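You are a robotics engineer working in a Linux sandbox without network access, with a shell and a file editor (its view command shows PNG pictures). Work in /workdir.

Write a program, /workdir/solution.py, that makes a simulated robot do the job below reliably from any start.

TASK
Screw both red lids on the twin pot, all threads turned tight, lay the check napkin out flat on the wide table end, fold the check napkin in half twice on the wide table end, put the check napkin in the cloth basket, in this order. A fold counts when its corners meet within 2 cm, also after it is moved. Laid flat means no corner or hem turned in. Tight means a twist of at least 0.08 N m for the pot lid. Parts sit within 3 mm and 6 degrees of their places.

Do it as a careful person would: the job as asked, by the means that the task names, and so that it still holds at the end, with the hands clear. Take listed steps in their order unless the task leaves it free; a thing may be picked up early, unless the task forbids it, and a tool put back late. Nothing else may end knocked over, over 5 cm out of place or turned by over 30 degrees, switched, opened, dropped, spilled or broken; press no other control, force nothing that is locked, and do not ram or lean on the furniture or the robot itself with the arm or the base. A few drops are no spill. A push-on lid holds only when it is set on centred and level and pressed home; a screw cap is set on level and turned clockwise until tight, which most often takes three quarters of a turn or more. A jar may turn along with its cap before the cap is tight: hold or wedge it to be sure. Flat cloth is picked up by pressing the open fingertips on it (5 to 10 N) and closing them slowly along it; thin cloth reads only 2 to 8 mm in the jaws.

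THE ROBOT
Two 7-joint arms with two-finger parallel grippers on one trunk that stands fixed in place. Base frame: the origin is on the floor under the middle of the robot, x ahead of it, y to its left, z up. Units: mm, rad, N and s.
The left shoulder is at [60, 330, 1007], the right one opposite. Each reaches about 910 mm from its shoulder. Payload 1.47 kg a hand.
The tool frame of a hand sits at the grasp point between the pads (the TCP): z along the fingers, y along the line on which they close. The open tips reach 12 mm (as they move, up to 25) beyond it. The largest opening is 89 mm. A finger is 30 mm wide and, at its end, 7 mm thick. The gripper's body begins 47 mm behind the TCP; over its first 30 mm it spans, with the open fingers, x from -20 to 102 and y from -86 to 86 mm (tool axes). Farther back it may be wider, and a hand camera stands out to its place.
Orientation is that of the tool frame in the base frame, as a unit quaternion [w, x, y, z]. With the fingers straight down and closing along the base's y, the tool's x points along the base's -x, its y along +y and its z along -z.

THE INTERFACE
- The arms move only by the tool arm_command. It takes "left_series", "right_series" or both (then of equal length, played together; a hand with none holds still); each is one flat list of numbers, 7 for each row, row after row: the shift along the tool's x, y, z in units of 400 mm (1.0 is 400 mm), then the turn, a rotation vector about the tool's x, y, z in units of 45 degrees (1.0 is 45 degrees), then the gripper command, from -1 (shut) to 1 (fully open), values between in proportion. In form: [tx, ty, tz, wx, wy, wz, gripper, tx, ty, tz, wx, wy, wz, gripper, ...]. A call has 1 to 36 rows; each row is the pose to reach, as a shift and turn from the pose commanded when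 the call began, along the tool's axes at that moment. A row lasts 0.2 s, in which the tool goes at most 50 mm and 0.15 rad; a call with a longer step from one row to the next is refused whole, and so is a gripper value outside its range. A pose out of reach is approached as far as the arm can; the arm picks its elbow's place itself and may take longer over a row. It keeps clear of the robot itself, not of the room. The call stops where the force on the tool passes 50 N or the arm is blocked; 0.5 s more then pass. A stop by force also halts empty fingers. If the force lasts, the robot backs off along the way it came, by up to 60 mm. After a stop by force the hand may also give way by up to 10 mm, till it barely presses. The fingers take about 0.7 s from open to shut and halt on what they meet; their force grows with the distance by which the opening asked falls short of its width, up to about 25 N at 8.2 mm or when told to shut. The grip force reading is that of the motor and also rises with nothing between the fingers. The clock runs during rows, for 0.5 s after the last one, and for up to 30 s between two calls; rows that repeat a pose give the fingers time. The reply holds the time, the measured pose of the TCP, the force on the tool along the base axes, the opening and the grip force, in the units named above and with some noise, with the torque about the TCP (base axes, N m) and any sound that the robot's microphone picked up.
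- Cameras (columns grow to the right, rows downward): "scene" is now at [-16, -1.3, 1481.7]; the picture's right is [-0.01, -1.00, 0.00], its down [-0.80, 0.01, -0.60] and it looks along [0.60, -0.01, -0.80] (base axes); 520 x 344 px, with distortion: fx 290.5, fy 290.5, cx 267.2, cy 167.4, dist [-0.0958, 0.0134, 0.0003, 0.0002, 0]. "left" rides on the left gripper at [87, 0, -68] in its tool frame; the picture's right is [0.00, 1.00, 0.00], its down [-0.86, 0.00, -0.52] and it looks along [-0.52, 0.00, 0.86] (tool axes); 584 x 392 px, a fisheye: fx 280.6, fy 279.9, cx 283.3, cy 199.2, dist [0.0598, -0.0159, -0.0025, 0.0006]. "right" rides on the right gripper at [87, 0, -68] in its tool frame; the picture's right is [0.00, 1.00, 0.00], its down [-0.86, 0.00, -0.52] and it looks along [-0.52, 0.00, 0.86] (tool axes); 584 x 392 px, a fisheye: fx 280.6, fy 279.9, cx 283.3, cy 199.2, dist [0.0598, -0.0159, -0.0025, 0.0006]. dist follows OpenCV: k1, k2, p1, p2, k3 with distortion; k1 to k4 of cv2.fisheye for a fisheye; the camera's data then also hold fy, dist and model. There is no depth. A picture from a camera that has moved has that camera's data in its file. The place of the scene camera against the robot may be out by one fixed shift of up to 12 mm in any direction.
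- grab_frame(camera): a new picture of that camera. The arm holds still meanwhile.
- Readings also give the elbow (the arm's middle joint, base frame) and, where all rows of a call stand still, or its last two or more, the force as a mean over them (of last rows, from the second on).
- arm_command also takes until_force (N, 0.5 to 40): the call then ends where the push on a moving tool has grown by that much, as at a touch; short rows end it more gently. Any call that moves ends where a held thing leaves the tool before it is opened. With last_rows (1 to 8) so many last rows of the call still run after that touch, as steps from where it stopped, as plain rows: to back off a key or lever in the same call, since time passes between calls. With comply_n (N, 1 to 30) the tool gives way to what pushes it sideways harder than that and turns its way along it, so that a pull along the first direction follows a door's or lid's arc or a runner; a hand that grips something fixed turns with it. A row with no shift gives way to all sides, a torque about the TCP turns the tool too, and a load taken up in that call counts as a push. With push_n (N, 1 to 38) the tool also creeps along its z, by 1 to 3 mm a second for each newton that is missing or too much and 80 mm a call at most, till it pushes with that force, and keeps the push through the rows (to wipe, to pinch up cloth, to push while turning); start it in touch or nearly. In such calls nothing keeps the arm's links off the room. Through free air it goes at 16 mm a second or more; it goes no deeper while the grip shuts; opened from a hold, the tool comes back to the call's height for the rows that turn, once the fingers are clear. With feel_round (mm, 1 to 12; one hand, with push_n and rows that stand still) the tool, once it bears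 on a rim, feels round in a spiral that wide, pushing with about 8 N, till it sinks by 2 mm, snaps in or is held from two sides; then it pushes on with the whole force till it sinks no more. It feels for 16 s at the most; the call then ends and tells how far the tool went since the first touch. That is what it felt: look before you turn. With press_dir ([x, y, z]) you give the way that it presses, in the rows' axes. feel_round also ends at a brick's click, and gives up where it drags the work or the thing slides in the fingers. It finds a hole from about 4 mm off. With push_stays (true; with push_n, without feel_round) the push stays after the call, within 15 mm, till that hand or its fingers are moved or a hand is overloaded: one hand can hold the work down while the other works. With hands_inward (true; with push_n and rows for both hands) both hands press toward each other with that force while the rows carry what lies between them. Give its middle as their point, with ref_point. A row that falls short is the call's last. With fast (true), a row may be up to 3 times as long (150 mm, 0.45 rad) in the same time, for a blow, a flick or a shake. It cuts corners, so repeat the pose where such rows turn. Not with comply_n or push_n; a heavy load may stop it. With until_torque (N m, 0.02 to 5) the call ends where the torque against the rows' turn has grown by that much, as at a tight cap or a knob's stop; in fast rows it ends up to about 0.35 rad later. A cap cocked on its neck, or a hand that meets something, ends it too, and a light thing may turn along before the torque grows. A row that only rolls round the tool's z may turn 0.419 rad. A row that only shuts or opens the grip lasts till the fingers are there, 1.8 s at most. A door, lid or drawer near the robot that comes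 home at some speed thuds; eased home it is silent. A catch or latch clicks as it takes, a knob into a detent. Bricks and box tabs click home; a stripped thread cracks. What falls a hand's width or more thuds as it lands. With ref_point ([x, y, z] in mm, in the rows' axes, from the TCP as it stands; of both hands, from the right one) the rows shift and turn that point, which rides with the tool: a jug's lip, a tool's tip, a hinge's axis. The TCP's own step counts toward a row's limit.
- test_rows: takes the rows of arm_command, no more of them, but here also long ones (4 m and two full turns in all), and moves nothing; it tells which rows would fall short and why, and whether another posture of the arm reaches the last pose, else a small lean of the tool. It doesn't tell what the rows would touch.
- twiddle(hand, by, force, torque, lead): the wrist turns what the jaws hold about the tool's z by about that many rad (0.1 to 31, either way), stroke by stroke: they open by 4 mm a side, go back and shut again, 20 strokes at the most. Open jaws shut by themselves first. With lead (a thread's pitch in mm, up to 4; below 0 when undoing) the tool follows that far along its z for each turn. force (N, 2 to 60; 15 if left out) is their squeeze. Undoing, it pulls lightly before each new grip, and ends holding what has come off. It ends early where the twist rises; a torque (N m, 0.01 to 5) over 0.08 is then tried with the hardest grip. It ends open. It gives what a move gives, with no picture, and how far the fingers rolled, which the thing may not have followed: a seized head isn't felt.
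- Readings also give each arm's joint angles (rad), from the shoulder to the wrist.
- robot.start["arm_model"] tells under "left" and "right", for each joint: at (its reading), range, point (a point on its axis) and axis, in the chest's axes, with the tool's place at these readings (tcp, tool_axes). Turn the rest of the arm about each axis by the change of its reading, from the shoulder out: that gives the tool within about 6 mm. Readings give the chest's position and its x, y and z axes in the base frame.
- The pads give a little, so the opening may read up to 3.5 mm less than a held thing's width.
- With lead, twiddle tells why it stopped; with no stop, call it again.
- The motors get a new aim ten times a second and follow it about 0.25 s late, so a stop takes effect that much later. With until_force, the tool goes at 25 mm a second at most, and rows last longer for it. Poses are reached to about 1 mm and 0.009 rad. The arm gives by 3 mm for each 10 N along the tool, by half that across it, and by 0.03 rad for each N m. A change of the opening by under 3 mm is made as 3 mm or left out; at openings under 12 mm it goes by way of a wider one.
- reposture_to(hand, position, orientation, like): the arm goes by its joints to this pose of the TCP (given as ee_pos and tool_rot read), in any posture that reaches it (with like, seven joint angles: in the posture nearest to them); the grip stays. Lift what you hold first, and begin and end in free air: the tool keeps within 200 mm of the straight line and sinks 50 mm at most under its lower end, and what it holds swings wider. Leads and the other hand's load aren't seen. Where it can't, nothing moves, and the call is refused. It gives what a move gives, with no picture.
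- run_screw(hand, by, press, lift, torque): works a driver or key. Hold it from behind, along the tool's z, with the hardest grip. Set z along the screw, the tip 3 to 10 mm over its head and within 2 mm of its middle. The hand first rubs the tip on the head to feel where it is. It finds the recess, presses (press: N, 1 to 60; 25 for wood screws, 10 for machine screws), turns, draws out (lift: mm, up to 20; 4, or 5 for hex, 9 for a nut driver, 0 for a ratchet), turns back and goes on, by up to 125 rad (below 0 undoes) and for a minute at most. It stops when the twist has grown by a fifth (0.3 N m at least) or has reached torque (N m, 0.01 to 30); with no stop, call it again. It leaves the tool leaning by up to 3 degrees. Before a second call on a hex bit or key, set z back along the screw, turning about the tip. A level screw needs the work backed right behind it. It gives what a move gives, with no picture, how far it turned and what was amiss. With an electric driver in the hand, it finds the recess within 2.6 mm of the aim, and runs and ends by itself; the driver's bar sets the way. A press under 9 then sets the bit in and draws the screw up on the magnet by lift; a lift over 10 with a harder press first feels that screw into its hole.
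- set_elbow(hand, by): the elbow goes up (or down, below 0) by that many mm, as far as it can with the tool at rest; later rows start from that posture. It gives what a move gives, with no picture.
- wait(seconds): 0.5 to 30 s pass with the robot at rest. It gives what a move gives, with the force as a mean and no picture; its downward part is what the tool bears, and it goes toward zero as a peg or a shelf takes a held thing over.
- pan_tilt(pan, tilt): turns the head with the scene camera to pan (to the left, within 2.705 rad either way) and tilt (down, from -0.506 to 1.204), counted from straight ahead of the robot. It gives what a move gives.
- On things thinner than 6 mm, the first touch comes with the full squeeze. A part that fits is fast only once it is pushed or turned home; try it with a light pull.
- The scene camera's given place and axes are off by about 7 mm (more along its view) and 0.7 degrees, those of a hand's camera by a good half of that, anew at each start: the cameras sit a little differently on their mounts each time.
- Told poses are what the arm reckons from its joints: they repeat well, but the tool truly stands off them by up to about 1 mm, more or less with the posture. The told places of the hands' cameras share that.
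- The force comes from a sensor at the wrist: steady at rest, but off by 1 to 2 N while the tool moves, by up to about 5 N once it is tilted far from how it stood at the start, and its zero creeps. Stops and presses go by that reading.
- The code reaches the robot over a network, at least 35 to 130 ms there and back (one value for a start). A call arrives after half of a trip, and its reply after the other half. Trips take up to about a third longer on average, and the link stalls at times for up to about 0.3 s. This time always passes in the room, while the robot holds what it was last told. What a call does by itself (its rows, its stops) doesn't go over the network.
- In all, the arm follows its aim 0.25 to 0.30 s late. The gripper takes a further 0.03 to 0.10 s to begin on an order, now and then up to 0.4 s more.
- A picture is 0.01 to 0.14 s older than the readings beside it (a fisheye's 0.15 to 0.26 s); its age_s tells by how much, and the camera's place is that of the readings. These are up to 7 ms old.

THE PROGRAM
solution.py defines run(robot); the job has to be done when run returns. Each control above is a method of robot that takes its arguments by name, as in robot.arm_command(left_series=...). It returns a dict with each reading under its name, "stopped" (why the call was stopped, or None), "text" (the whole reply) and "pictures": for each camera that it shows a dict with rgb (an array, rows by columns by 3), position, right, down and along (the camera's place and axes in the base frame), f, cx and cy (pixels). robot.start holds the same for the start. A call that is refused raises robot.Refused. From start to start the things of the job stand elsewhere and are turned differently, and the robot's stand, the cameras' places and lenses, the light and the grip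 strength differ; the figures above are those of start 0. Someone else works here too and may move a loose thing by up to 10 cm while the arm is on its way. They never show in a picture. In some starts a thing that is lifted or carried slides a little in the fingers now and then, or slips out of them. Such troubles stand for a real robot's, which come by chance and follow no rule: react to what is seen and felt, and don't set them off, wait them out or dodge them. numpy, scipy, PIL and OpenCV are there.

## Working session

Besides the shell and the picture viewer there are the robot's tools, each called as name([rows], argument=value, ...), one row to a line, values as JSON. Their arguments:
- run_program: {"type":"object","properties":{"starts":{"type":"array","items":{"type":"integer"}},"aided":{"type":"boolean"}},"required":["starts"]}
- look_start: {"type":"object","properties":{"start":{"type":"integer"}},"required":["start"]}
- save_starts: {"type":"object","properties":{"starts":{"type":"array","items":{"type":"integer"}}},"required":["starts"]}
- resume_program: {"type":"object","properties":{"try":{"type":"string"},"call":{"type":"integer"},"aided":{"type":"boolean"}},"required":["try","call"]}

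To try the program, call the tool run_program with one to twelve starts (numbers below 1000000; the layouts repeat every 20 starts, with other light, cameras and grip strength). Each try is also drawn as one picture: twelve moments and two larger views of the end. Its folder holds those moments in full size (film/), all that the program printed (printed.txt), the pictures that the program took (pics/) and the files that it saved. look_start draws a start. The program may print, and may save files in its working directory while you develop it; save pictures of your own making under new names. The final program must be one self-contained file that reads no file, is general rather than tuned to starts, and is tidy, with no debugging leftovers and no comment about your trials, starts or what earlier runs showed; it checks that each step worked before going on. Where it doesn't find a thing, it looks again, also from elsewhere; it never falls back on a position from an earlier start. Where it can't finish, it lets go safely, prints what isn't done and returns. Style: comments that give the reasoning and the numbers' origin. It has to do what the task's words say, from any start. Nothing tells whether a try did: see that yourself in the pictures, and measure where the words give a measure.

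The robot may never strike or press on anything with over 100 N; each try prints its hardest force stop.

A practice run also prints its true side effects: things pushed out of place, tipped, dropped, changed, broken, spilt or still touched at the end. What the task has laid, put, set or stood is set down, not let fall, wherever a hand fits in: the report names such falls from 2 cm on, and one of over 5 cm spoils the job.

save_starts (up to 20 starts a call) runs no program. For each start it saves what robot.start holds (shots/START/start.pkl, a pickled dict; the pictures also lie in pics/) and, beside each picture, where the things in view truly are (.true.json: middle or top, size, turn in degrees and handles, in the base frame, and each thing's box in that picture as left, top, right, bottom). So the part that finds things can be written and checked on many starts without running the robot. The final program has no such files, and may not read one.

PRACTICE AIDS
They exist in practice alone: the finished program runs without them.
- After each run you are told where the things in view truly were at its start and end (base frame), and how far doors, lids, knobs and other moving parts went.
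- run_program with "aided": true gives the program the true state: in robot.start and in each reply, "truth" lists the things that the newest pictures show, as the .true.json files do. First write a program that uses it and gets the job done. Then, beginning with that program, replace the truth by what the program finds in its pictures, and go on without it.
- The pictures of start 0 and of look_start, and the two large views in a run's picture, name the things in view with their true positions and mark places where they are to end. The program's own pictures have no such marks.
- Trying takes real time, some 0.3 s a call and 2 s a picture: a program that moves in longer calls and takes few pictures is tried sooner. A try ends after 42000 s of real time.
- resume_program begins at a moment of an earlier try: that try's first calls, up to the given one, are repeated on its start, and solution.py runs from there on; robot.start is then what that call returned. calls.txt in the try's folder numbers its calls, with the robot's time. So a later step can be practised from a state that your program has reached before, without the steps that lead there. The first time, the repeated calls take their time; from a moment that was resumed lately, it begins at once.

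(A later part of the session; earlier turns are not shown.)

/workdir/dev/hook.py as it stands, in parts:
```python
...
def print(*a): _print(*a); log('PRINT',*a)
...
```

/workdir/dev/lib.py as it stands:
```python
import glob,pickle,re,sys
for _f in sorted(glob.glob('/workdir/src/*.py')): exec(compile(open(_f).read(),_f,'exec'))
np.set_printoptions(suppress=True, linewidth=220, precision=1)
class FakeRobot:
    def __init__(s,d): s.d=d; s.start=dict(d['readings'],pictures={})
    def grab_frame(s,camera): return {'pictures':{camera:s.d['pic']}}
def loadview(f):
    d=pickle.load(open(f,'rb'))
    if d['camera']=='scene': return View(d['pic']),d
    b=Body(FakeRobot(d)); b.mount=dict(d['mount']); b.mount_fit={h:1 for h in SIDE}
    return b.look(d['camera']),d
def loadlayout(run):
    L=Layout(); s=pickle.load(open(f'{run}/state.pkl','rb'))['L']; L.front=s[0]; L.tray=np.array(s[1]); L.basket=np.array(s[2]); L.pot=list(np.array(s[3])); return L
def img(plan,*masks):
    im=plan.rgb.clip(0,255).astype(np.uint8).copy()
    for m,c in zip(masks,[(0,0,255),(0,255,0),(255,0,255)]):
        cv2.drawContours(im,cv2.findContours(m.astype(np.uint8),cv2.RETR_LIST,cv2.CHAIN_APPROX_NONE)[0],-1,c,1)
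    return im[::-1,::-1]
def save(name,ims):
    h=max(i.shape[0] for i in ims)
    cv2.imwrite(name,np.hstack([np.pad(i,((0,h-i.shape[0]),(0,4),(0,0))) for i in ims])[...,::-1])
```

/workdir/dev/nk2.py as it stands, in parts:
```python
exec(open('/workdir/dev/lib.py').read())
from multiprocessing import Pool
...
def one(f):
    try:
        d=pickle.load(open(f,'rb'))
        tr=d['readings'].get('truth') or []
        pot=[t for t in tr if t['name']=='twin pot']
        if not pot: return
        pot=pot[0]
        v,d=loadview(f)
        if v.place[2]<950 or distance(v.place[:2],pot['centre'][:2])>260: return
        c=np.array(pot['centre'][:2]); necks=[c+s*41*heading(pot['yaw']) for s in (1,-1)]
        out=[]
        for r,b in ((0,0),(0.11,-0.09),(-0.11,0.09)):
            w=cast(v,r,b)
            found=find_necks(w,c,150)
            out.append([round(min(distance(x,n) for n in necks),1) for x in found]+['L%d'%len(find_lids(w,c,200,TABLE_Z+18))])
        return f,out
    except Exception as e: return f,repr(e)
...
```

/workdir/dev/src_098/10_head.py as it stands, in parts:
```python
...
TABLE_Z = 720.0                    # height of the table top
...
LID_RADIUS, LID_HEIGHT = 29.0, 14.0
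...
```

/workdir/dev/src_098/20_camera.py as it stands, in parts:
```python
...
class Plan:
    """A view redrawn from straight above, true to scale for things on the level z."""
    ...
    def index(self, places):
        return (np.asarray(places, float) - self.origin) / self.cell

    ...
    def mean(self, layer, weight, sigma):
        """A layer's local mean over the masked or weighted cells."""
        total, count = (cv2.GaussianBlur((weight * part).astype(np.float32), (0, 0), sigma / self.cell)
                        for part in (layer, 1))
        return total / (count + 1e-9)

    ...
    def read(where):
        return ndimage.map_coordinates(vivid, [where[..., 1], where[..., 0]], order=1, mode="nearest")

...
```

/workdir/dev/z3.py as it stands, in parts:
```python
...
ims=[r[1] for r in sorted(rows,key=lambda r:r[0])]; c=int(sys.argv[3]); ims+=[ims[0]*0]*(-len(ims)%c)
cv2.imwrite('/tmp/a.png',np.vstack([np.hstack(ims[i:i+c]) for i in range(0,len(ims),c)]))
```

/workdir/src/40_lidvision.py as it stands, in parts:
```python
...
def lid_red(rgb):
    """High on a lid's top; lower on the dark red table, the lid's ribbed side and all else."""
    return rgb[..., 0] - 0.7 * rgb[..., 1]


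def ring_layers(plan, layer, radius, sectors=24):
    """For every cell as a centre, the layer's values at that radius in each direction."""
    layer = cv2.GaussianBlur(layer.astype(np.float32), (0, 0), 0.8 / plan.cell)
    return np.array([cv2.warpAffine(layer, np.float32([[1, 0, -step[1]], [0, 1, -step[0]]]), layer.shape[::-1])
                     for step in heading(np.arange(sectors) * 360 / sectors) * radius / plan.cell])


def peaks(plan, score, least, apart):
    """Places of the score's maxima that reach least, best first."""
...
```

```bash
cd /workdir; sed -n 1,60p runs/109_start199/log.txt | cut -c1-200 | sed 's/j=\[[^]]*\]//g'; cat > dev/nk3.py <<'E'
exec(open('/workdir/dev/lib.py').read())
ims=[]
for f in ['096_start171','109_start199','090_start86']:
    v,d=loadview(f'runs/{f}/v005_right.pkl')
    pot=[t for t in d['readings']['truth'] if t['name']=='twin pot'][0]; c=np.array(pot['centre'][:2])
    plan=Plan(v,c,200,TABLE_Z+18)
    red = lid_red(plan.rgb)
    inner = ring_layers(plan, red, LID_RADIUS - 4)
    outer = ring_layers(plan, np.where(plan.seen, red, 0), LID_RADIUS + 4)
    score = np.percentile(inner - outer, 20, axis=0)
    low=np.percentile(inner, 15, axis=0)
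    score[(low < 50) | (plan.redness < 0.35)] = 0
    m=np.zeros(score.shape,bool)
    for g in peaks(plan,score,14,1.8*LID_RADIUS):
        i=tuple(plan.index(g).astype(int)); print(f,g,score[i],low[i],plan.redness[i],plan.rgb[i],plan.seen[i],ring_layers(plan,plan.seen,33)[:,i[0],i[1]].mean())
        m|=np.linalg.norm(plan.xy-g,axis=-1)<29
    ims.append(img(plan,m,plan.seen))
save('/tmp/a.png',ims)
E
python3 dev/nk3.py
```

```text
#1 t=6.7 L[350,440,240] y180 l[0,0] e0.5 op88.9 F[-0.2,-0.2,-0.2] tz0.0  R[350,-440,240] y180 l[0,0] e0.5 op88.9 F[-0.2,0.1,0.0] tz0.0 j=[-0.2,-0.6,-0.1,2.5,-0.1,1.2,
#3 pic scene
#4 t=11.9 R[504,-378,207] y270 l[0,8] e0.8 op88.9 F[-0.3,0.2,-0.1] tz-0.01      | pot[590,-360,759]-90/0 lid[485,-315,731]-90/0 lid[485,-405,731]-90/0
#5 pic right
#6 t=14.4 R[483,-437,91] y270 l[0,0] e1.1 op71.8 F[-0.3,0.0,0.0] tz-0.01      | pot[590,-360,759]-90/0 lid[485,-315,731]-90/0 lid[485,-405,731]-90/0
#7 pic right
home [ 484.9 -402.6  738. ]
#8 t=15.6 R[486,-403,91] y270 l[0,0] e0.8 op71.8 F[-0.4,0.0,0.0] tz-0.01      | pot[590,-360,759]-90/0 lid[485,-315,731]-90/0 lid[485,-405,731]-90/0
#9 t=19.8 R[485.2,-402.6,6.1] y270 l[0,0] e0.7 op71.8 F[-0.6,0.1,-0.1] tz0.0   {'until_force': 5}   | pot[590,-360,759]-90/0 lid[485,-315,731]-90/0 lid[485,-405,731]-9
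#10 t=21.5 R[485.1,-402.5,6.4] y270 l[0,0] e0.3 op58.1 F[-0.2,0.3,0.0] tz-0.02      | pot[590,-360,759]-90/0 lid[485,-315,731]-90/0 lid[485,-405,731]-90/0
#11 t=23.1 R[485,-403,90] y270 l[0,0] e1.2 op58.1 F[-0.2,0.0,-0.1] tz0.0      | pot[590,-360,759]-90/0 lid[485,-315,731]-90/0 lid[485,-406,815]-90/0
#12 t=24.9 R[590,-450,91] y270 l[0,0] e1.0 op58.1 F[-0.3,0.1,-0.1] tz-0.01      | pot[590,-360,759]-90/0 lid[485,-315,731]-90/0 lid[591,-453,816]-90/1
#13 pic right
home [ 589.8 -399.4]
#14 t=26.4 R[590,-399,91] y270 l[0,0] e0.2 op58.1 F[-0.2,0.0,-0.1] tz-0.02      | pot[590,-360,759]-90/0 lid[485,-315,731]-90/0 lid[590,-402,816]-90/0
#15 pic right
edge -0.8
#16 t=28.9 R[590,-399,69] y270 l[0,0] e5.4 op58.1 F[-0.6,0.3,0.8] tz0.0   {'until_force': 4} ASKED  | pot[590,-360,759]-90/0 lid[485,-315,731]-90/0 lid[590,-401,794]-9
#17 t=31.5 R[593,-401,68] y180 l[0,0] e4.0 op58.1 F[-0.8,-1.9,7.0] tz-0.02   {'push_n': 9, 'until_torque': 0.1}   | pot[590,-360,759]-90/0 lid[485,-315,731]-90/0 lid[5
#18 t=36.7 R[589,-402,67] y51 l[0,0] e3.8 op58.1 F[-4.7,-2.0,8.2] tz0.02   {'push_n': 9, 'until_torque': 0.05}   | pot[591,-360,759]-90/0 lid[485,-315,731]-90/0 lid[591
#19 t=38.1 R[590,-400,68] y51 l[0,0] e5.6 op67.5 F[-0.2,-0.1,0.0] tz-0.01      | pot[591,-360,759]-90/0 lid[485,-315,731]-90/0 lid[591,-401,792]51/0
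#20 t=38.9 R[589,-402,67] y51 l[0,0] e0.3 op67.5 F[-0.2,0.0,0.0] tz0.0      | pot[591,-360,759]-90/0 lid[485,-315,731]-90/0 lid[591,-401,792]51/0
#21 t=41.7 R[589,-402,68] y291 l[1,0] e0.7 op67.5 F[-0.2,0.1,0.1] tz-0.01      | pot[591,-360,759]-90/0 lid[485,-315,731]-90/0 lid[591,-401,792]51/0
#22 t=43.2 R[590,-402,68] y291 l[1,0] e0.9 op57.7 F[2.0,1.6,1.6] tz-0.02      | pot[590,-360,759]-90/0 lid[485,-315,731]-90/0 lid[590,-401,792]50/0
#23 t=48.3 R[589,-401,67] y168 l[0,0] e2.1 op57.7 F[1.1,1.0,1.0] tz-0.09   {'push_n': 9, 'until_torque': 0.05} ASKED  | pot[591,-360,759]-90/0 lid[486,-315,731]-90/0 l
#24 t=49.3 R[589,-401,66] y165 l[0,0] e0.2 op57.7 F[-3.8,1.4,9.6] tz0.06   {'push_n': 9}   | pot[591,-360,759]-90/0 lid[486,-315,731]-90/0 lid[591,-401,790]-74/0
#25 t=50.3 R[589,-401,66] y162 l[0,0] e0.2 op57.7 F[-4.0,0.9,9.6] tz0.04   {'push_n': 9}   | pot[591,-361,759]-90/0 lid[486,-315,731]-90/0 lid[591,-402,790]-77/0
#26 t=51.3 R[590,-401,66] y159 l[0,0] e0.5 op57.7 F[-4.0,0.7,9.5] tz0.11   {'push_n': 9}   | pot[591,-361,759]-90/0 lid[486,-315,731]-90/0 lid[591,-402,790]-80/0
#27 t=52.3 R[590,-401,66] y157 l[0,0] e0.3 op57.7 F[-4.1,1.6,9.5] tz0.12   {'push_n': 9}   | pot[592,-361,759]-90/0 lid[486,-315,731]-90/0 lid[591,-402,790]-83/0
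#28 t=53.3 R[590,-401,66] y154 l[0,0] e0.1 op57.7 F[-1.9,1.3,8.7] tz0.13   {'push_n': 9}   | pot[592,-361,759]-91/0 lid[486,-315,731]-90/0 lid[591,-402,790]-86/0
#29 t=54.3 R[590,-401,66] y151 l[0,0] e0.4 op57.7 F[-2.1,1.0,8.9] tz0.14   {'push_n': 9}   | pot[592,-361,759]-91/0 lid[486,-315,731]-90/0 lid[592,-402,790]-89/0
#30 t=55.3 R[591,-401,66] y148 l[0,0] e0.4 op57.7 F[-1.6,0.0,8.7] tz0.47   {'push_n': 9}   | pot[593,-361,759]-91/0 lid[486,-315,731]-90/0 lid[592,-402,790]-91/0
#31 t=57.0 R[591,-401,66] y148 l[0,0] e0.1 op67.5 F[0.0,-0.1,0.2] tz-0.01      | pot[593,-361,759]-91/0 lid[486,-315,731]-90/0 lid[592,-402,790]-91/0
#32 t=57.8 R[589,-401,86] y147 l[0,0] e5.8 op67.5 F[-0.4,-0.1,-0.2] tz0.0      | pot[593,-361,759]-91/0 lid[486,-315,731]-90/0 lid[592,-402,790]-91/0
#33 t=62.4 R[508,-386,206] y270 l[0,8] e0.2 op88.9 F[-0.1,-0.1,0.1] tz-0.01      | pot[593,-361,759]-91/0 lid[486,-315,731]-90/0 lid[592,-402,790]-91/0
#34 pic right
#35 t=64.8 R[484,-347,91] y270 l[0,0] e0.8 op71.8 F[-0.1,-0.1,0.2] tz-0.01      | pot[593,-361,759]-91/0 lid[486,-315,731]-90/0 lid[592,-402,790]-91/0
#36 pic right
home [ 485.9 -313.3  738. ]
#37 t=66.0 R[487,-313,92] y270 l[0,0] e1.3 op71.8 F[-0.3,-0.1,0.1] tz-0.01      | pot[593,-361,759]-91/0 lid[486,-315,731]-90/0 lid[592,-402,790]-91/0
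#38 t=70.2 R[485.5,-314.2,4.6] y270 l[0,0] e1.3 op71.8 F[-0.2,-0.3,0.2] tz0.0   {'until_force': 5}   | pot[593,-361,759]-91/0 lid[503,-383,731]-88/0 lid[592,-402,790]-
#39 t=71.6 R[485.4,-314.4,5.6] y270 l[0,0] e1.0 op0.0 F[-0.1,-0.3,0.1] tz-0.01      | pot[593,-361,759]-91/0 lid[503,-383,731]-88/0 lid[592,-402,790]-91/0
PRINT lids: the lid is not in the fingers
#40 t=73.2 R[485.3,-314.4,5.6] y270 l[0,0] e0.1 op67.9 F[-0.1,-0.2,0.1] tz-0.01      | pot[593,-361,759]-91/0 lid[503,-383,731]-88/0 lid[592,-402,790]-91/0
#41 t=74.8 R[485,-315,91] y270 l[0,0] e0.5 op67.9 F[0.0,-0.2,0.2] tz-0.01      | pot[593,-361,759]-91/0 lid[503,-383,731]-88/0 lid[592,-402,790]-91/0
#42 t=78.5 R[504,-364,256] y180 l[8,0] e0.5 op88.9 F[-0.2,0.0,-0.1] tz-0.01      | pot[593,-361,759]-91/0 lid[503,-383,731]-88/0 lid[592,-402,790]-91/0
#43 pic right
#44 t=83.7 R[529,-406,90] y315 l[0,0] e1.1 op72.8 F[-0.1,-0.1,0.1] tz-0.01      | pot[593,-361,759]-91/0 lid[503,-383,731]-88/0 lid[592,-402,790]-91/0
#45 pic right
home [ 501.  -381.6  738. ]
#46 t=84.8 R[501,-382,91] y315 l[0,0] e0.4 op72.8 F[-0.2,-0.1,0.0] tz0.0      | pot[593,-361,759]-91/0 lid[503,-383,731]-88/0 lid[592,-402,790]-91/0
#47 t=89.0 R[501.2,-381.8,6.2] y315 l[0,0] e0.8 op72.8 F[0.0,-0.1,0.2] tz-0.01   {'until_force': 5}   | pot[593,-361,759]-91/0 lid[503,-383,731]-88/0 lid[592,-402,790]
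#48 t=90.8 R[501.3,-381.8,6.3] y315 l[0,0] e0.1 op58.1 F[0.0,-0.1,0.3] tz-0.01      | pot[593,-361,759]-91/0 lid[503,-383,731]-88/0 lid[592,-402,790]-91/0
#49 t=92.5 R[501,-382,91] y315 l[0,0] e0.1 op58.1 F[-0.1,0.0,0.0] tz-0.01      | pot[593,-361,759]-91/0 lid[503,-383,816]-88/1 lid[592,-402,790]-91/0
#50 t=94.5 R[632,-356,91] y315 l[0,0] e0.2 op57.7 F[-0.1,-0.1,0.0] tz-0.01      | pot[593,-361,759]-91/0 lid[634,-357,816]-90/0 lid[592,-402,790]-91/0
#51 pic right
home [ 592.5 -319. ]
#52 t=96.0 R[593,-319,91] y315 l[0,0] e0.4 op57.7 F[-0.1,0.0,-0.1] tz0.0      | pot[593,-361,759]-91/0 lid[594,-320,814]-94/0 lid[592,-402,790]-91/0
#53 pic right
edge 1.0
096_start171 [ 530. -243.] 138.39136 135.12292 0.8190594 [194.   83.2  74.2] True 1.0
096_start171 [ 535. -333.] 136.99527 130.32613 1.1531134 [175.8  53.3  43.4] True 1.0
096_start171 [ 505. -178.] 14.813054 77.10324 0.95958614 [132.   48.8  46.3] True 0.83155745
096_start171 [ 600. -175.] 14.023725 75.87058 0.9907217 [135.7  48.7  43.7] True 0.8280277
109_start199 [ 485. -312.] 148.57498 144.83102 0.742682 [220.9 102.9  92.9] True 1.0
109_start199 [ 484. -403.] 143.05582 137.3728 1.0848308 [180.   58.4  48.3] True 1.0
109_start199 [ 454. -239.] 14.967149 87.707054 1.0544696 [130.1  42.4  43.8] True 0.7744591
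090_start86 [ 531. -347.] 128.06409 125.18674 0.87625647 [179.9  72.6  66.7] True 1.0
090_start86 [ 521. -438.] 120.082085 115.83524 1.2626696 [145.1  37.9  31. ] True 1.0
```

View /tmp/a.png

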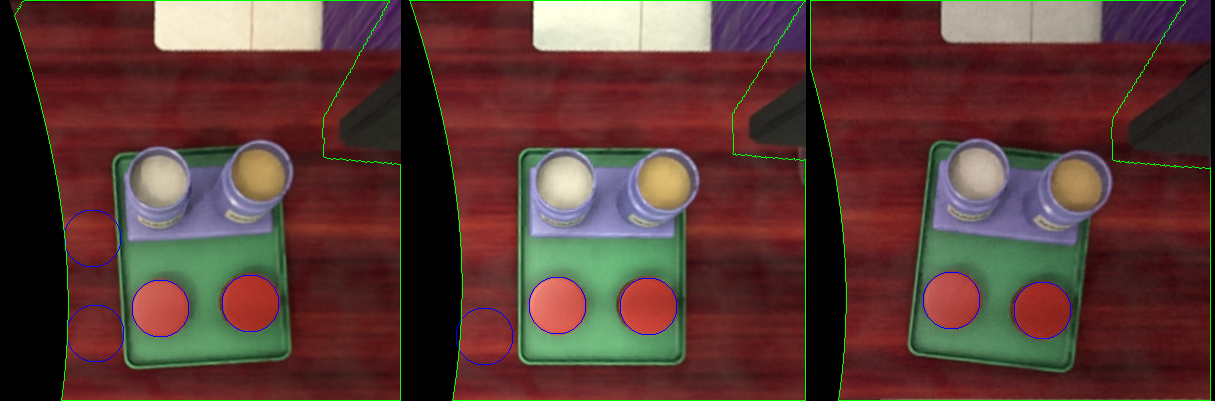

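```bash
cd /workdir; sed -n 60,106p runs/109_start199/log.txt | cut -c1-330 | sed 's/j=\[[^]]*\]//g'
```

```text
edge 1.0
#54 t=98.4 R[592,-319,71] y315 l[0,0] e7.1 op57.7 F[0.3,-0.2,0.6] tz0.0   {'until_force': 4} ASKED  | pot[593,-361,759]-91/0 lid[593,-320,794]-94/0 lid[592,-402,790]-91/0
#55 t=99.6 R[594,-320,71] y344 l[0,0] e2.0 op57.7 F[0.9,-1.7,4.3] tz-0.56   {'push_n': 5}   | pot[612,-358,759]-67/0 lid[596,-321,794]-66/0 lid[628,-396,790]-66/0
#56 t=102.0 R[596,-319,70] y255 l[0,0] e1.9 op57.7 F[2.6,-0.7,7.8] tz0.01   {'push_n': 9, 'until_torque': 0.1}   | pot[612,-358,759]-67/0 lid[595,-321,793]-154/0 lid[628,-396,790]-66/0
#57 t=106.6 R[594,-321,68] y59 l[0,0] e3.4 op57.7 F[0.4,-1.4,8.1] tz0.01   {'push_n': 9, 'until_torque': 0.05}   | pot[611,-358,759]-66/0 lid[595,-320,791]10/0 lid[628,-395,790]-66/0
#58 t=108.0 R[593,-319,69] y59 l[0,0] e6.0 op67.5 F[0.0,0.0,-0.2] tz-0.01      | pot[611,-358,759]-66/0 lid[595,-320,791]10/0 lid[628,-395,790]-66/0
#59 t=108.8 R[594,-322,68] y59 l[0,0] e0.5 op67.5 F[-0.1,0.1,0.3] tz-0.01      | pot[611,-358,759]-66/0 lid[595,-320,791]10/0 lid[628,-395,790]-66/0
#60 t=111.7 R[593,-322,68] y299 l[0,0] e0.7 op67.5 F[-0.1,-0.2,0.0] tz-0.01      | pot[611,-358,759]-66/0 lid[595,-320,791]10/0 lid[628,-395,790]-66/0
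#61 t=113.3 R[594,-321,69] y299 l[0,0] e1.8 op58.1 F[1.6,1.8,2.1] tz0.01      | pot[610,-358,759]-66/0 lid[594,-320,791]9/0 lid[627,-395,790]-66/0
#62 t=115.4 R[594,-321,69] y241 l[0,0] e1.0 op58.1 F[-0.2,1.3,1.7] tz-0.05   {'push_n': 9, 'until_torque': 0.05} ASKED  | pot[611,-358,759]-66/0 lid[594,-320,790]-49/0 lid[627,-395,790]-66/0
#63 t=116.4 R[594,-321,69] y238 l[0,0] e0.1 op58.1 F[-4.3,0.5,9.8] tz0.08   {'push_n': 9}   | pot[611,-358,759]-66/0 lid[594,-320,790]-52/0 lid[627,-395,790]-66/0
#64 t=117.5 R[594,-321,68] y235 l[0,0] e0.3 op58.1 F[-4.6,0.1,9.8] tz0.1   {'push_n': 9}   | pot[611,-358,759]-66/0 lid[595,-320,790]-55/0 lid[628,-395,790]-66/0
#65 t=118.5 R[594,-321,68] y232 l[0,0] e0.2 op58.1 F[-3.6,0.1,8.1] tz0.11   {'push_n': 9}   | pot[611,-358,759]-66/0 lid[595,-320,790]-58/0 lid[628,-395,790]-66/0
#66 t=119.5 R[594,-321,68] y229 l[0,0] e0.2 op58.1 F[-4.5,0.6,9.8] tz0.12   {'push_n': 9}   | pot[611,-358,759]-66/0 lid[595,-320,790]-61/0 lid[628,-395,790]-66/0
#67 t=120.5 R[594,-321,68] y226 l[0,0] e0.2 op58.1 F[-1.8,0.5,8.7] tz0.14   {'push_n': 9}   | pot[612,-358,759]-66/0 lid[595,-320,790]-64/0 lid[628,-396,790]-66/0
#68 t=121.5 R[594,-321,68] y223 l[0,0] e0.1 op58.1 F[-2.0,0.1,8.8] tz0.14   {'push_n': 9}   | pot[612,-358,759]-66/0 lid[595,-320,790]-67/0 lid[628,-396,790]-66/0
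#69 t=122.5 R[594,-321,68] y221 l[0,0] e0.2 op58.1 F[-2.1,-0.7,8.9] tz0.67   {'push_n': 9}   | pot[612,-358,759]-67/0 lid[595,-320,790]-69/0 lid[628,-396,790]-67/0
#70 t=124.1 R[595,-321,68] y221 l[0,1] e0.1 op67.5 F[0.0,-0.1,0.2] tz-0.01      | pot[612,-358,759]-67/0 lid[596,-320,790]-69/0 lid[628,-396,790]-67/0
#71 t=125.0 R[593,-321,86] y219 l[0,1] e5.0 op67.5 F[0.0,-0.2,0.0] tz-0.01      | pot[612,-358,759]-67/0 lid[596,-320,790]-69/0 lid[628,-396,790]-67/0
#72 t=127.6 R[519,-364,256] y180 l[8,0] e1.1 op88.9 F[0.0,0.0,-0.1] tz-0.01      | pot[612,-358,759]-67/0 lid[596,-320,790]-69/0 lid[628,-396,790]-67/0
#73 pic right
#74 t=131.7 R[629,-431,91] y270 l[0,0] e0.6 op72.1 F[0.1,-0.2,0.0] tz-0.01      | pot[612,-358,759]-67/0 lid[596,-320,790]-69/0 lid[628,-396,790]-67/0
#75 pic right
home [ 627.6 -393.7  798.4]
#76 t=132.9 R[628,-394,91] y270 l[0,0] e0.4 op72.1 F[0.0,0.1,0.1] tz0.0      | pot[612,-358,759]-67/0 lid[596,-320,790]-69/0 lid[628,-396,790]-67/0
#77 t=134.8 R[627,-394,66] y270 l[0,0] e0.4 op72.1 F[0.1,0.0,0.0] tz0.0   {'until_force': 5}   | pot[612,-358,759]-67/0 lid[596,-320,790]-69/0 lid[628,-396,790]-67/0
#78 t=136.5 R[628,-394,66] y270 l[0,0] e0.5 op57.7 F[0.0,0.2,0.1] tz-0.07      | pot[612,-358,759]-67/0 lid[596,-320,790]-69/0 lid[628,-396,790]-67/0
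#79 t=137.4 R[629,-394,66] y269 l[0,0] e1.0 op57.7 F[1.4,0.0,0.0] tz-0.06   {'push_n': 9, 'until_torque': 0.05} ASKED  | pot[617,-357,759]-73/0 lid[605,-318,790]-75/0 lid[629,-396,790]-68/0
#80 t=138.4 R[629,-394,66] y266 l[0,0] e0.2 op57.7 F[-2.4,0.5,9.7] tz0.14   {'push_n': 9}   | pot[617,-357,759]-73/0 lid[605,-318,790]-75/0 lid[629,-396,790]-70/0
#81 t=139.4 R[629,-394,66] y263 l[0,0] e0.1 op57.7 F[-2.5,0.2,9.4] tz0.13   {'push_n': 9}   | pot[617,-357,759]-73/0 lid[605,-318,790]-75/0 lid[629,-396,790]-73/0
#82 t=140.4 R[629,-394,66] y261 l[0,0] e0.4 op57.0 F[-1.7,-0.4,7.8] tz0.62   {'push_n': 9}   | pot[617,-357,759]-74/0 lid[606,-317,790]-76/0 lid[629,-396,790]-74/0
#83 t=142.0 R[629,-394,66] y261 l[0,0] e0.0 op67.9 F[-0.1,0.1,0.1] tz-0.01      | pot[617,-357,759]-74/0 lid[606,-317,790]-76/0 lid[629,-396,790]-74/0
#84 t=143.1 R[628,-394,86] y260 l[0,0] e5.6 op67.9 F[-0.2,-0.1,-0.5] tz-0.01      | pot[617,-357,759]-74/0 lid[606,-317,790]-76/0 lid[629,-396,790]-74/0
#85 t=146.7 R[532,-377,256] y180 l[8,0] e0.6 op88.5 F[-0.1,-0.2,-0.2] tz0.0      | pot[617,-357,759]-74/0 lid[606,-317,790]-76/0 lid[629,-396,790]-74/0
#86 pic right
NAPKIN t 146.7 204
#87 t=150.1 R[414,-19,302] y180 l[20,0] e1.1 op88.5 F[0.1,0.1,-0.1] tz-0.02  L[350,440,240] y180 l[0,0] e0.2 op88.9 F[-0.2,-0.2,-0.1] tz0.01      | [[518,24,724],[560,-110,731],[533,-141,738],[625,44,721]] top788 o0.3
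#88 pic right
gap 512 [380. -16.]
SEEN [[497, 33], [527, -146], [705, -162], [671, 83]] sides [182, 179, 247, 181] gaps [22, 14, 55, 22] area 0.305
>> make_room
#89 t=151.8 R[444,-17,303] y180 l[20,0] e0.7 op88.5 F[-0.2,0.0,-0.3] tz-0.02  L[350,440,240] y180 l[0,0] e0.3 op88.9 F[-0.2,0.2,0.0] tz0.01      | [[518,24,724],[560,-110,731],[533,-141,738],[625,44,721]] top788 o0.3
#90 pic right
gap 512 [380. -16.]
SEEN [[487, 11], [563, -172], [713, -103], [651, 97]] sides [199, 165, 210, 185] gaps [16, 21, 24, 27] area 0.309
>> take_long_hem
#91 t=154.2 R[505,-144,151] y180 l[12,0] e0.7 op88.5 F[-0.2,0.1,0.0] tz-0.02      | [[518,24,724],[560,-110,731],[533,-141,738],[625,44,721]] top788 o0.3
```

```bash
cd /workdir; grep -h -A1 '^edge' runs/0[59]*/log.txt runs/109*/log.txt | grep until_force | sed -E 's/.*R\[[-0-9.]+,[-0-9.]+,([0-9.]+)\].* F(\[[^]]*\]).*(ASKED)?.*\| (.*)/\1 \2 \4/' | sed -E 's/pot[^ ]* //; s/lid\[[-0-9]+,[-0-9]+,/ /g' | awk '{print $1}' | sort -n | uniq -c; grep -c "'push_n': 5}" runs/0[59]*/log.txt runs/109*/log.txt | grep -v ':0'; grep -h "PRINT lids" runs/0[3-9]*/log.txt runs/1*/log.txt | sort | uniq -c; grep -h -A1 '^edge' runs/0[59]*/log.txt runs/109*/log.txt | grep until_force | grep -v ',79[345]\]' | cut -c1-300 | head
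```

```text
      1 65
      2 66
      1 67
     16 68
     59 69
      7 70
      1 71
      1 74
      2 75
runs/056_start60/log.txt:2
runs/056_start62/log.txt:1
runs/056_start64/log.txt:2
runs/056_start67/log.txt:2
runs/056_start69/log.txt:2
runs/056_start71/log.txt:1
runs/056_start76/log.txt:2
runs/096_start160/log.txt:1
runs/096_start169/log.txt:1
runs/109_start199/log.txt:1
      2 PRINT lids: a round outline is hidden
      1 PRINT lids: stopped in row 1 (right hand): the force on the tool passed its limit at 50 N (the readings are from after the stop); the commanded pose is now the measured one
      1 PRINT lids: stopped in row 10 (right hand): the torque grew by the amount asked; the commanded pose is now the measured one
      6 PRINT lids: stopped in row 2 (right hand): the torque grew by the amount asked; the commanded pose is now the measured one
      1 PRINT lids: stopped in row 3 (right hand): the torque grew by the amount asked; the commanded pose is now the measured one
      3 PRINT lids: the lid has slid in the fingers
      4 PRINT lids: the lid is not in the fingers
      9 PRINT lids: the pot is not in view
#25 t=46.4 R[582,-244,75] y330 l[0,0] e11.1 op58.1 F[-0.3,0.1,0.1] tz0.0 j=[0.1,0.4,0.1,2.0,-0.1,0.8,-2.4]  {'until_force': 4} ASKED  | pot[580,-205,759]-86/0 lid[472,-168,731]-86/0 lid[584,-245,800]-85/1
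#46 t=81.0 R[611,-240,75] y270 l[0,0] e11.1 op57.6 F[0.0,-0.2,0.0] tz0.01 j=[0.2,0.5,-0.1,1.9,0.0,0.8,-1.4]  {'until_force': 4} ASKED  | pot[604,-282,759]-98/0 lid[611,-242,800]-98/1 lid[598,-322,790]-98/0
#46 t=83.2 R[698,-241,74] y265 l[0,0] e10.4 op58.0 F[-0.2,-0.7,-0.1] tz0.01 j=[0.2,0.8,-0.0,1.4,0.0,1.0,-1.4]  {'until_force': 4} ASKED  | pot[685,-280,759]-107/0 lid[698,-240,800]-107/1 lid[673,-320,790]-107/0
```

```bash
cd /workdir; for r in 096_start160 096_start169 056_start60 056_start64; do echo == $r;  grep -B1 -A3 "'push_n': 5}" runs/$r/log.txt | sed 's/j=\[[^]]*\]//g' | cut -c1-250; done; grep -c "PRINT lids" runs/0[3-9]*/log.txt runs/1*/log.txt | grep -v ':0'; grep -B6 -A12 "force on the tool passed" runs/0[59]*/log.txt | grep -B6 -A10 'PRINT lids' | sed 's/j=\[[^]]*\]//g' | cut -c1-260
```

```text
== 096_start160
#46 t=81.0 R[611,-240,75] y270 l[0,0] e11.1 op57.6 F[0.0,-0.2,0.0] tz0.01   {'until_force': 4} ASKED  | pot[604,-282,759]-98/0 lid[611,-242,800]-98/1 lid[598,-322,790]-98/0
#47 t=82.2 R[611,-240,70] y300 l[0,0] e4.9 op57.6 F[-0.4,0.3,0.0] tz0.0   {'push_n': 5}   | pot[606,-282,759]-97/0 lid[611,-241,795]-68/2 lid[600,-323,790]-97/0
#48 t=84.6 R[613,-240,68] y210 l[0,0] e3.3 op57.6 F[-0.8,-0.4,8.1] tz0.01   {'push_n': 9, 'until_torque': 0.1}   | pot[606,-282,759]-98/0 lid[612,-241,793]-157/0 lid[601,-322,790]-97/0
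#49 t=89.0 R[612,-242,67] y67 l[0,0] e3.0 op57.6 F[-2.5,-2.0,8.6] tz0.0   {'push_n': 9, 'until_torque': 0.05}   | pot[607,-281,759]-98/0 lid[612,-241,792]59/0 lid[601,-322,790]-97/0
#50 t=90.4 R[611,-240,67] y67 l[0,0] e6.0 op68.0 F[0.1,-0.1,-0.2] tz0.0      | pot[607,-281,759]-98/0 lid[612,-241,792]59/0 lid[601,-322,790]-97/0
== 096_start169
#46 t=83.2 R[698,-241,74] y265 l[0,0] e10.4 op58.0 F[-0.2,-0.7,-0.1] tz0.01   {'until_force': 4} ASKED  | pot[685,-280,759]-107/0 lid[698,-240,800]-107/1 lid[673,-320,790]-107/0
#47 t=84.5 R[698,-241,69] y295 l[0,0] e5.0 op58.0 F[1.9,-1.0,-0.5] tz0.01   {'push_n': 5}   | pot[686,-279,759]-107/0 lid[697,-240,796]-77/0 lid[673,-318,790]-107/0
#48 t=87.0 R[697,-240,67] y205 l[0,0] e2.2 op58.0 F[-3.9,-1.0,7.1] tz0.03   {'push_n': 9, 'until_torque': 0.1}   | pot[686,-279,759]-108/0 lid[698,-240,793]-167/0 lid[673,-318,790]-108/0
#49 t=91.2 R[699,-240,66] y66 l[0,0] e2.3 op58.0 F[0.6,0.3,6.9] tz0.02   {'push_n': 9, 'until_torque': 0.05}   | pot[686,-279,759]-108/0 lid[699,-240,792]55/0 lid[674,-318,790]-108/0
#50 t=92.7 R[697,-241,66] y66 l[0,0] e6.7 op68.0 F[0.0,-0.2,-0.6] tz0.01      | pot[686,-279,759]-108/0 lid[699,-240,792]54/0 lid[674,-318,790]-108/0
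== 056_start60
#155 t=344.5 L[529.6,39.3,-7.4] y178 l[0,0] e1.2 op88.7 F[0.3,0.0,0.2] tz0.0  R[430.1,40.1,-5.5] y359 l[10,0] e1.3 op88.7 F[-0.8,0.0,-0.2] tz-0.02      | [[550,247,721],[537,-166,721],[537,-169,725],[547,247,722]] top727 o0.51
#156 t=349.8 L[530.4,37.1,1.9] y178 l[0,0] e9.4 op6.7 F[0.1,0.3,4.8] tz0.01  R[430.7,42.6,3.0] y359 l[10,0] e8.7 op2.9 F[0.4,-0.3,3.9] tz-0.03   {'push_n': 5}   | [[556,205,721],[539,-126,721],[538,-129,725],[554,203,722]] top759 o0.41
#157 t=351.0 L[529.6,37.8,7.2] y178 l[0,0] e2.9 op6.7 F[0.0,-0.2,-0.2] tz0.0  R[429.5,40.6,7.7] y359 l[10,0] e4.0 op2.9 F[-0.3,0.0,-0.3] tz-0.03      | [[555,204,721],[539,-126,721],[538,-129,725],[552,203,722]] top764 o0.41
#158 t=354.5 L[530,-37,184] y179 l[0,0] e1.0 op6.7 F[0.0,0.1,-0.1] tz0.01  R[430,-34,185] y358 l[10,0] e0.7 op2.9 F[0.1,0.3,-0.3] tz-0.02      | [[548,-25,733],[537,-40,731],[543,-47,734],[543,-15,736]] top941 o0.05
#159 t=359.0 L[536.2,183.1,7.1] y179 l[0,0] e1.5 op6.7 F[0.0,-0.1,0.5] tz0.01  R[435.9,185.1,5.8] y359 l[10,0] e0.8 op2.9 F[-0.5,-0.4,-0.2] tz-0.01      | [[551,18,725],[544,13,723],[545,12,726],[548,20,724]] top764 o0.22
--
#274 t=680.1 L[531.1,35.3,-8.7] y180 l[0,0] e2.0 op88.7 F[0.2,0.2,-0.2] tz0.0  R[431.3,34.5,-4.1] y360 l[10,0] e1.1 op88.7 F[-0.6,0.1,0.0] tz-0.02      | [[545,245,721],[542,-168,721],[542,-170,724],[544,236,722]] top734 o0.52
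#275 t=693.6 L[532.1,34.8,2.0] y180 l[0,0] e10.9 op8.4 F[-0.8,0.5,6.0] tz-0.01  R[431.5,36.6,3.5] y360 l[10,0] e7.7 op6.1 F[-0.7,-0.5,4.4] tz-0.01   {'push_n': 5}   | [[551,203,721],[538,-131,721],[537,-132,724],[550,194,722]] top758 o0.42
#276 t=695.4 L[530.4,36.0,6.6] y180 l[0,0] e4.0 op3.2 F[-0.1,0.2,-0.1] tz0.0  R[430.0,35.1,7.7] y360 l[10,0] e4.4 op2.9 F[-0.2,0.0,-0.6] tz-0.02      | [[548,203,721],[540,-131,721],[539,-131,724],[547,193,722]] top762 o0.41
#277 t=698.6 L[531,-36,184] y180 l[0,0] e0.8 op3.2 F[0.1,0.4,-0.3] tz0.0  R[431,-35,185] y360 l[10,0] e1.3 op2.9 F[-0.7,0.1,-0.5] tz-0.03      | [[532,-34,726],[543,-45,734],[547,-50,736],[540,-31,747]] top939 o0.05
#278 t=703.1 L[530.4,185.0,8.9] y181 l[0,0] e3.1 op4.1 F[-0.3,0.0,3.8] tz0.01  R[429.7,184.9,6.3] y360 l[10,0] e0.7 op2.9 F[-0.2,-0.2,-0.3] tz-0.03      | [[538,13,723],[546,17,724],[546,17,728],[547,29,726]] top763 o0.22
== 056_start64
#25 t=46.4 R[582,-244,75] y330 l[0,0] e11.1 op58.1 F[-0.3,0.1,0.1] tz0.0   {'until_force': 4} ASKED  | pot[580,-205,759]-86/0 lid[472,-168,731]-86/0 lid[584,-245,800]-85/1
#26 t=47.5 R[583,-244,70] y360 l[0,0] e5.6 op58.1 F[2.2,0.7,0.8] tz-0.27   {'push_n': 5}   | pot[579,-203,759]-82/0 lid[472,-168,731]-86/0 lid[585,-244,794]-56/0
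#27 t=49.9 R[585,-242,69] y270 l[0,0] e2.4 op58.1 F[1.8,1.6,8.2] tz0.02   {'push_n': 9, 'until_torque': 0.1}   | pot[579,-204,759]-82/0 lid[472,-168,731]-86/0 lid[585,-244,793]-145/0
#28 t=55.1 R[583,-246,66] y67 l[0,0] e4.6 op58.1 F[-0.7,-1.6,9.6] tz0.01   {'push_n': 9, 'until_torque': 0.05}   | pot[578,-203,759]-82/0 lid[472,-168,731]-86/0 lid[584,-244,791]13/0
#29 t=56.5 R[582,-245,67] y67 l[0,0] e5.1 op67.7 F[0.2,-0.3,-0.1] tz0.0      | pot[578,-203,759]-82/0 lid[472,-168,731]-86/0 lid[584,-244,791]13/0
--
#308 t=683.3 L[530.6,95.0,-7.0] y177 l[0,0] e0.8 op88.8 F[0.3,0.6,-0.8] tz-0.01  R[431.4,101.8,-3.9] y357 l[10,0] e0.7 op88.8 F[0.2,-0.1,0.4] tz-0.01      | [[550,303,721],[537,-111,721],[538,-110,724],[551,303,721]] top729 o0.51
#309 t=688.5 L[533.1,95.7,1.9] y177 l[0,0] e9.2 op8.9 F[-1.2,1.9,6.7] tz-0.01  R[431.9,102.6,3.5] y357 l[10,0] e7.5 op2.9 F[1.0,0.6,3.9] tz-0.03   {'push_n': 5}   | [[550,264,721],[539,-70,721],[541,-69,724],[549,264,722]] top759 o0.41
#310 t=689.7 L[531.2,96.0,6.7] y177 l[0,0] e3.8 op7.9 F[-0.2,0.5,-0.4] tz-0.02  R[430.4,100.8,7.8] y357 l[10,-1] e4.3 op2.9 F[0.3,0.0,-0.1] tz-0.01      | [[550,263,721],[540,-70,721],[541,-69,724],[549,263,722]] top764 o0.41
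#311 t=692.9 L[531,30,184] y176 l[0,0] e0.8 op7.9 F[0.2,0.5,-0.9] tz-0.01  R[432,36,184] y357 l[10,0] e0.1 op2.9 F[0.3,-0.2,0.0] tz-0.01      | [[544,30,734],[535,29,729],[547,10,736],[543,36,736]] top941 o0.05
#312 t=697.4 L[543.3,249.8,6.5] y177 l[0,0] e0.5 op8.4 F[0.1,0.4,0.1] tz-0.02  R[444.4,255.4,5.8] y357 l[10,-1] e0.6 op2.9 F[0.0,-0.1,0.1] tz-0.02      | [[548,83,724],[542,77,722],[551,80,726],[549,86,723]] top763 o0.22
runs/032_start9/log.txt:8
runs/056_start60/log.txt:1
runs/056_start62/log.txt:1
runs/056_start64/log.txt:1
runs/056_start67/log.txt:2
runs/090_start92/log.txt:1
runs/090_start96/log.txt:1
runs/109_start198/log.txt:1
runs/109_start199/log.txt:1
runs/109_start201/log.txt:1
runs/109_start203/log.txt:8
runs/109_start213/log.txt:1
runs/056_start64/log.txt-#6 t=14.3 R[478,-290,92] y270 l[0,0] e0.6 op72.0 F[0.0,0.1,0.1] tz0.0      | pot[580,-205,759]-86/0 lid[472,-168,731]-86/0 lid[479,-258,731]-86/0
runs/056_start64/log.txt-#7 pic right
runs/056_start64/log.txt-home [ 478.5 -255.4  738. ]
runs/056_start64/log.txt-#8 t=15.4 R[478,-255,90] y270 l[0,0] e0.9 op72.0 F[0.3,0.0,-0.2] tz0.0      | pot[580,-205,759]-86/0 lid[472,-168,731]-86/0 lid[479,-258,731]-86/0
runs/056_start64/log.txt-#9 t=19.4 R[482.0,-255.5,9.2] y270 l[0,0] e5.1 op73.2 F[0.8,-0.6,5.7] tz-0.01   {'until_force': 8}   | pot[580,-205,759]-86/0 lid[472,-168,731]-86/0 lid[500,-236,731]-87/0
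runs/056_start64/log.txt:#10 t=20.6 R[480,-255,17] y270 l[0,0] e8.2 op0.0 F[-1.3,0.0,2.1] tz0.0    stopped in row 1 (right hand): the force on the tool passed its limit at 50 N (the readings are from after the stop); the commanded pose is now the measured one 
runs/056_start64/log.txt:PRINT lids: stopped in row 1 (right hand): the force on the tool passed its limit at 50 N (the readings are from after the stop); the commanded pose is now the measured one
runs/056_start64/log.txt-#11 t=22.0 R[481,-255,17] y270 l[0,0] e0.9 op68.4 F[-0.3,-0.1,-0.1] tz0.0      | pot[580,-205,759]-86/0 lid[472,-168,731]-86/0 lid[499,-235,731]-85/0
runs/056_start64/log.txt-#12 t=23.2 R[480,-255,91] y270 l[0,0] e0.6 op68.4 F[0.0,-0.4,0.2] tz0.01      | pot[580,-205,759]-86/0 lid[472,-168,731]-86/0 lid[499,-235,731]-85/0
runs/056_start64/log.txt-#13 t=27.0 R[502,-206,256] y180 l[8,0] e0.9 op88.8 F[-0.2,0.0,-0.1] tz0.0      | pot[580,-205,759]-86/0 lid[472,-168,731]-86/0 lid[499,-235,731]-85/0
runs/056_start64/log.txt-#14 pic right
runs/056_start64/log.txt-#15 t=32.6 R[533,-251,91] y330 l[0,0] e1.0 op73.7 F[-0.1,0.2,0.0] tz0.0      | pot[580,-205,759]-86/0 lid[472,-168,731]-86/0 lid[499,-235,731]-85/0
runs/056_start64/log.txt-#16 pic right
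runs/056_start64/log.txt-home [ 497.2 -234.2  738. ]
runs/056_start64/log.txt-#17 t=33.6 R[497,-235,90] y330 l[0,0] e0.9 op73.7 F[0.0,0.3,0.0] tz0.0      | pot[580,-205,759]-86/0 lid[472,-168,731]-86/0 lid[499,-235,731]-85/0
runs/056_start64/log.txt-#18 t=37.6 R[497.4,-234.2,6.1] y330 l[0,0] e0.6 op73.7 F[-0.2,-0.2,0.1] tz0.01   {'until_force': 8}   | pot[580,-205,759]-86/0 lid[472,-168,731]-86/0 lid[499,-235,731]-85/0
runs/056_start64/log.txt-#19 t=39.3 R[497.7,-233.2,6.3] y330 l[0,0] e1.0 op58.1 F[-0.7,0.5,2.5] tz0.01      | pot[580,-205,759]-86/0 lid[472,-168,731]-86/0 lid[499,-234,731]-85/0
```

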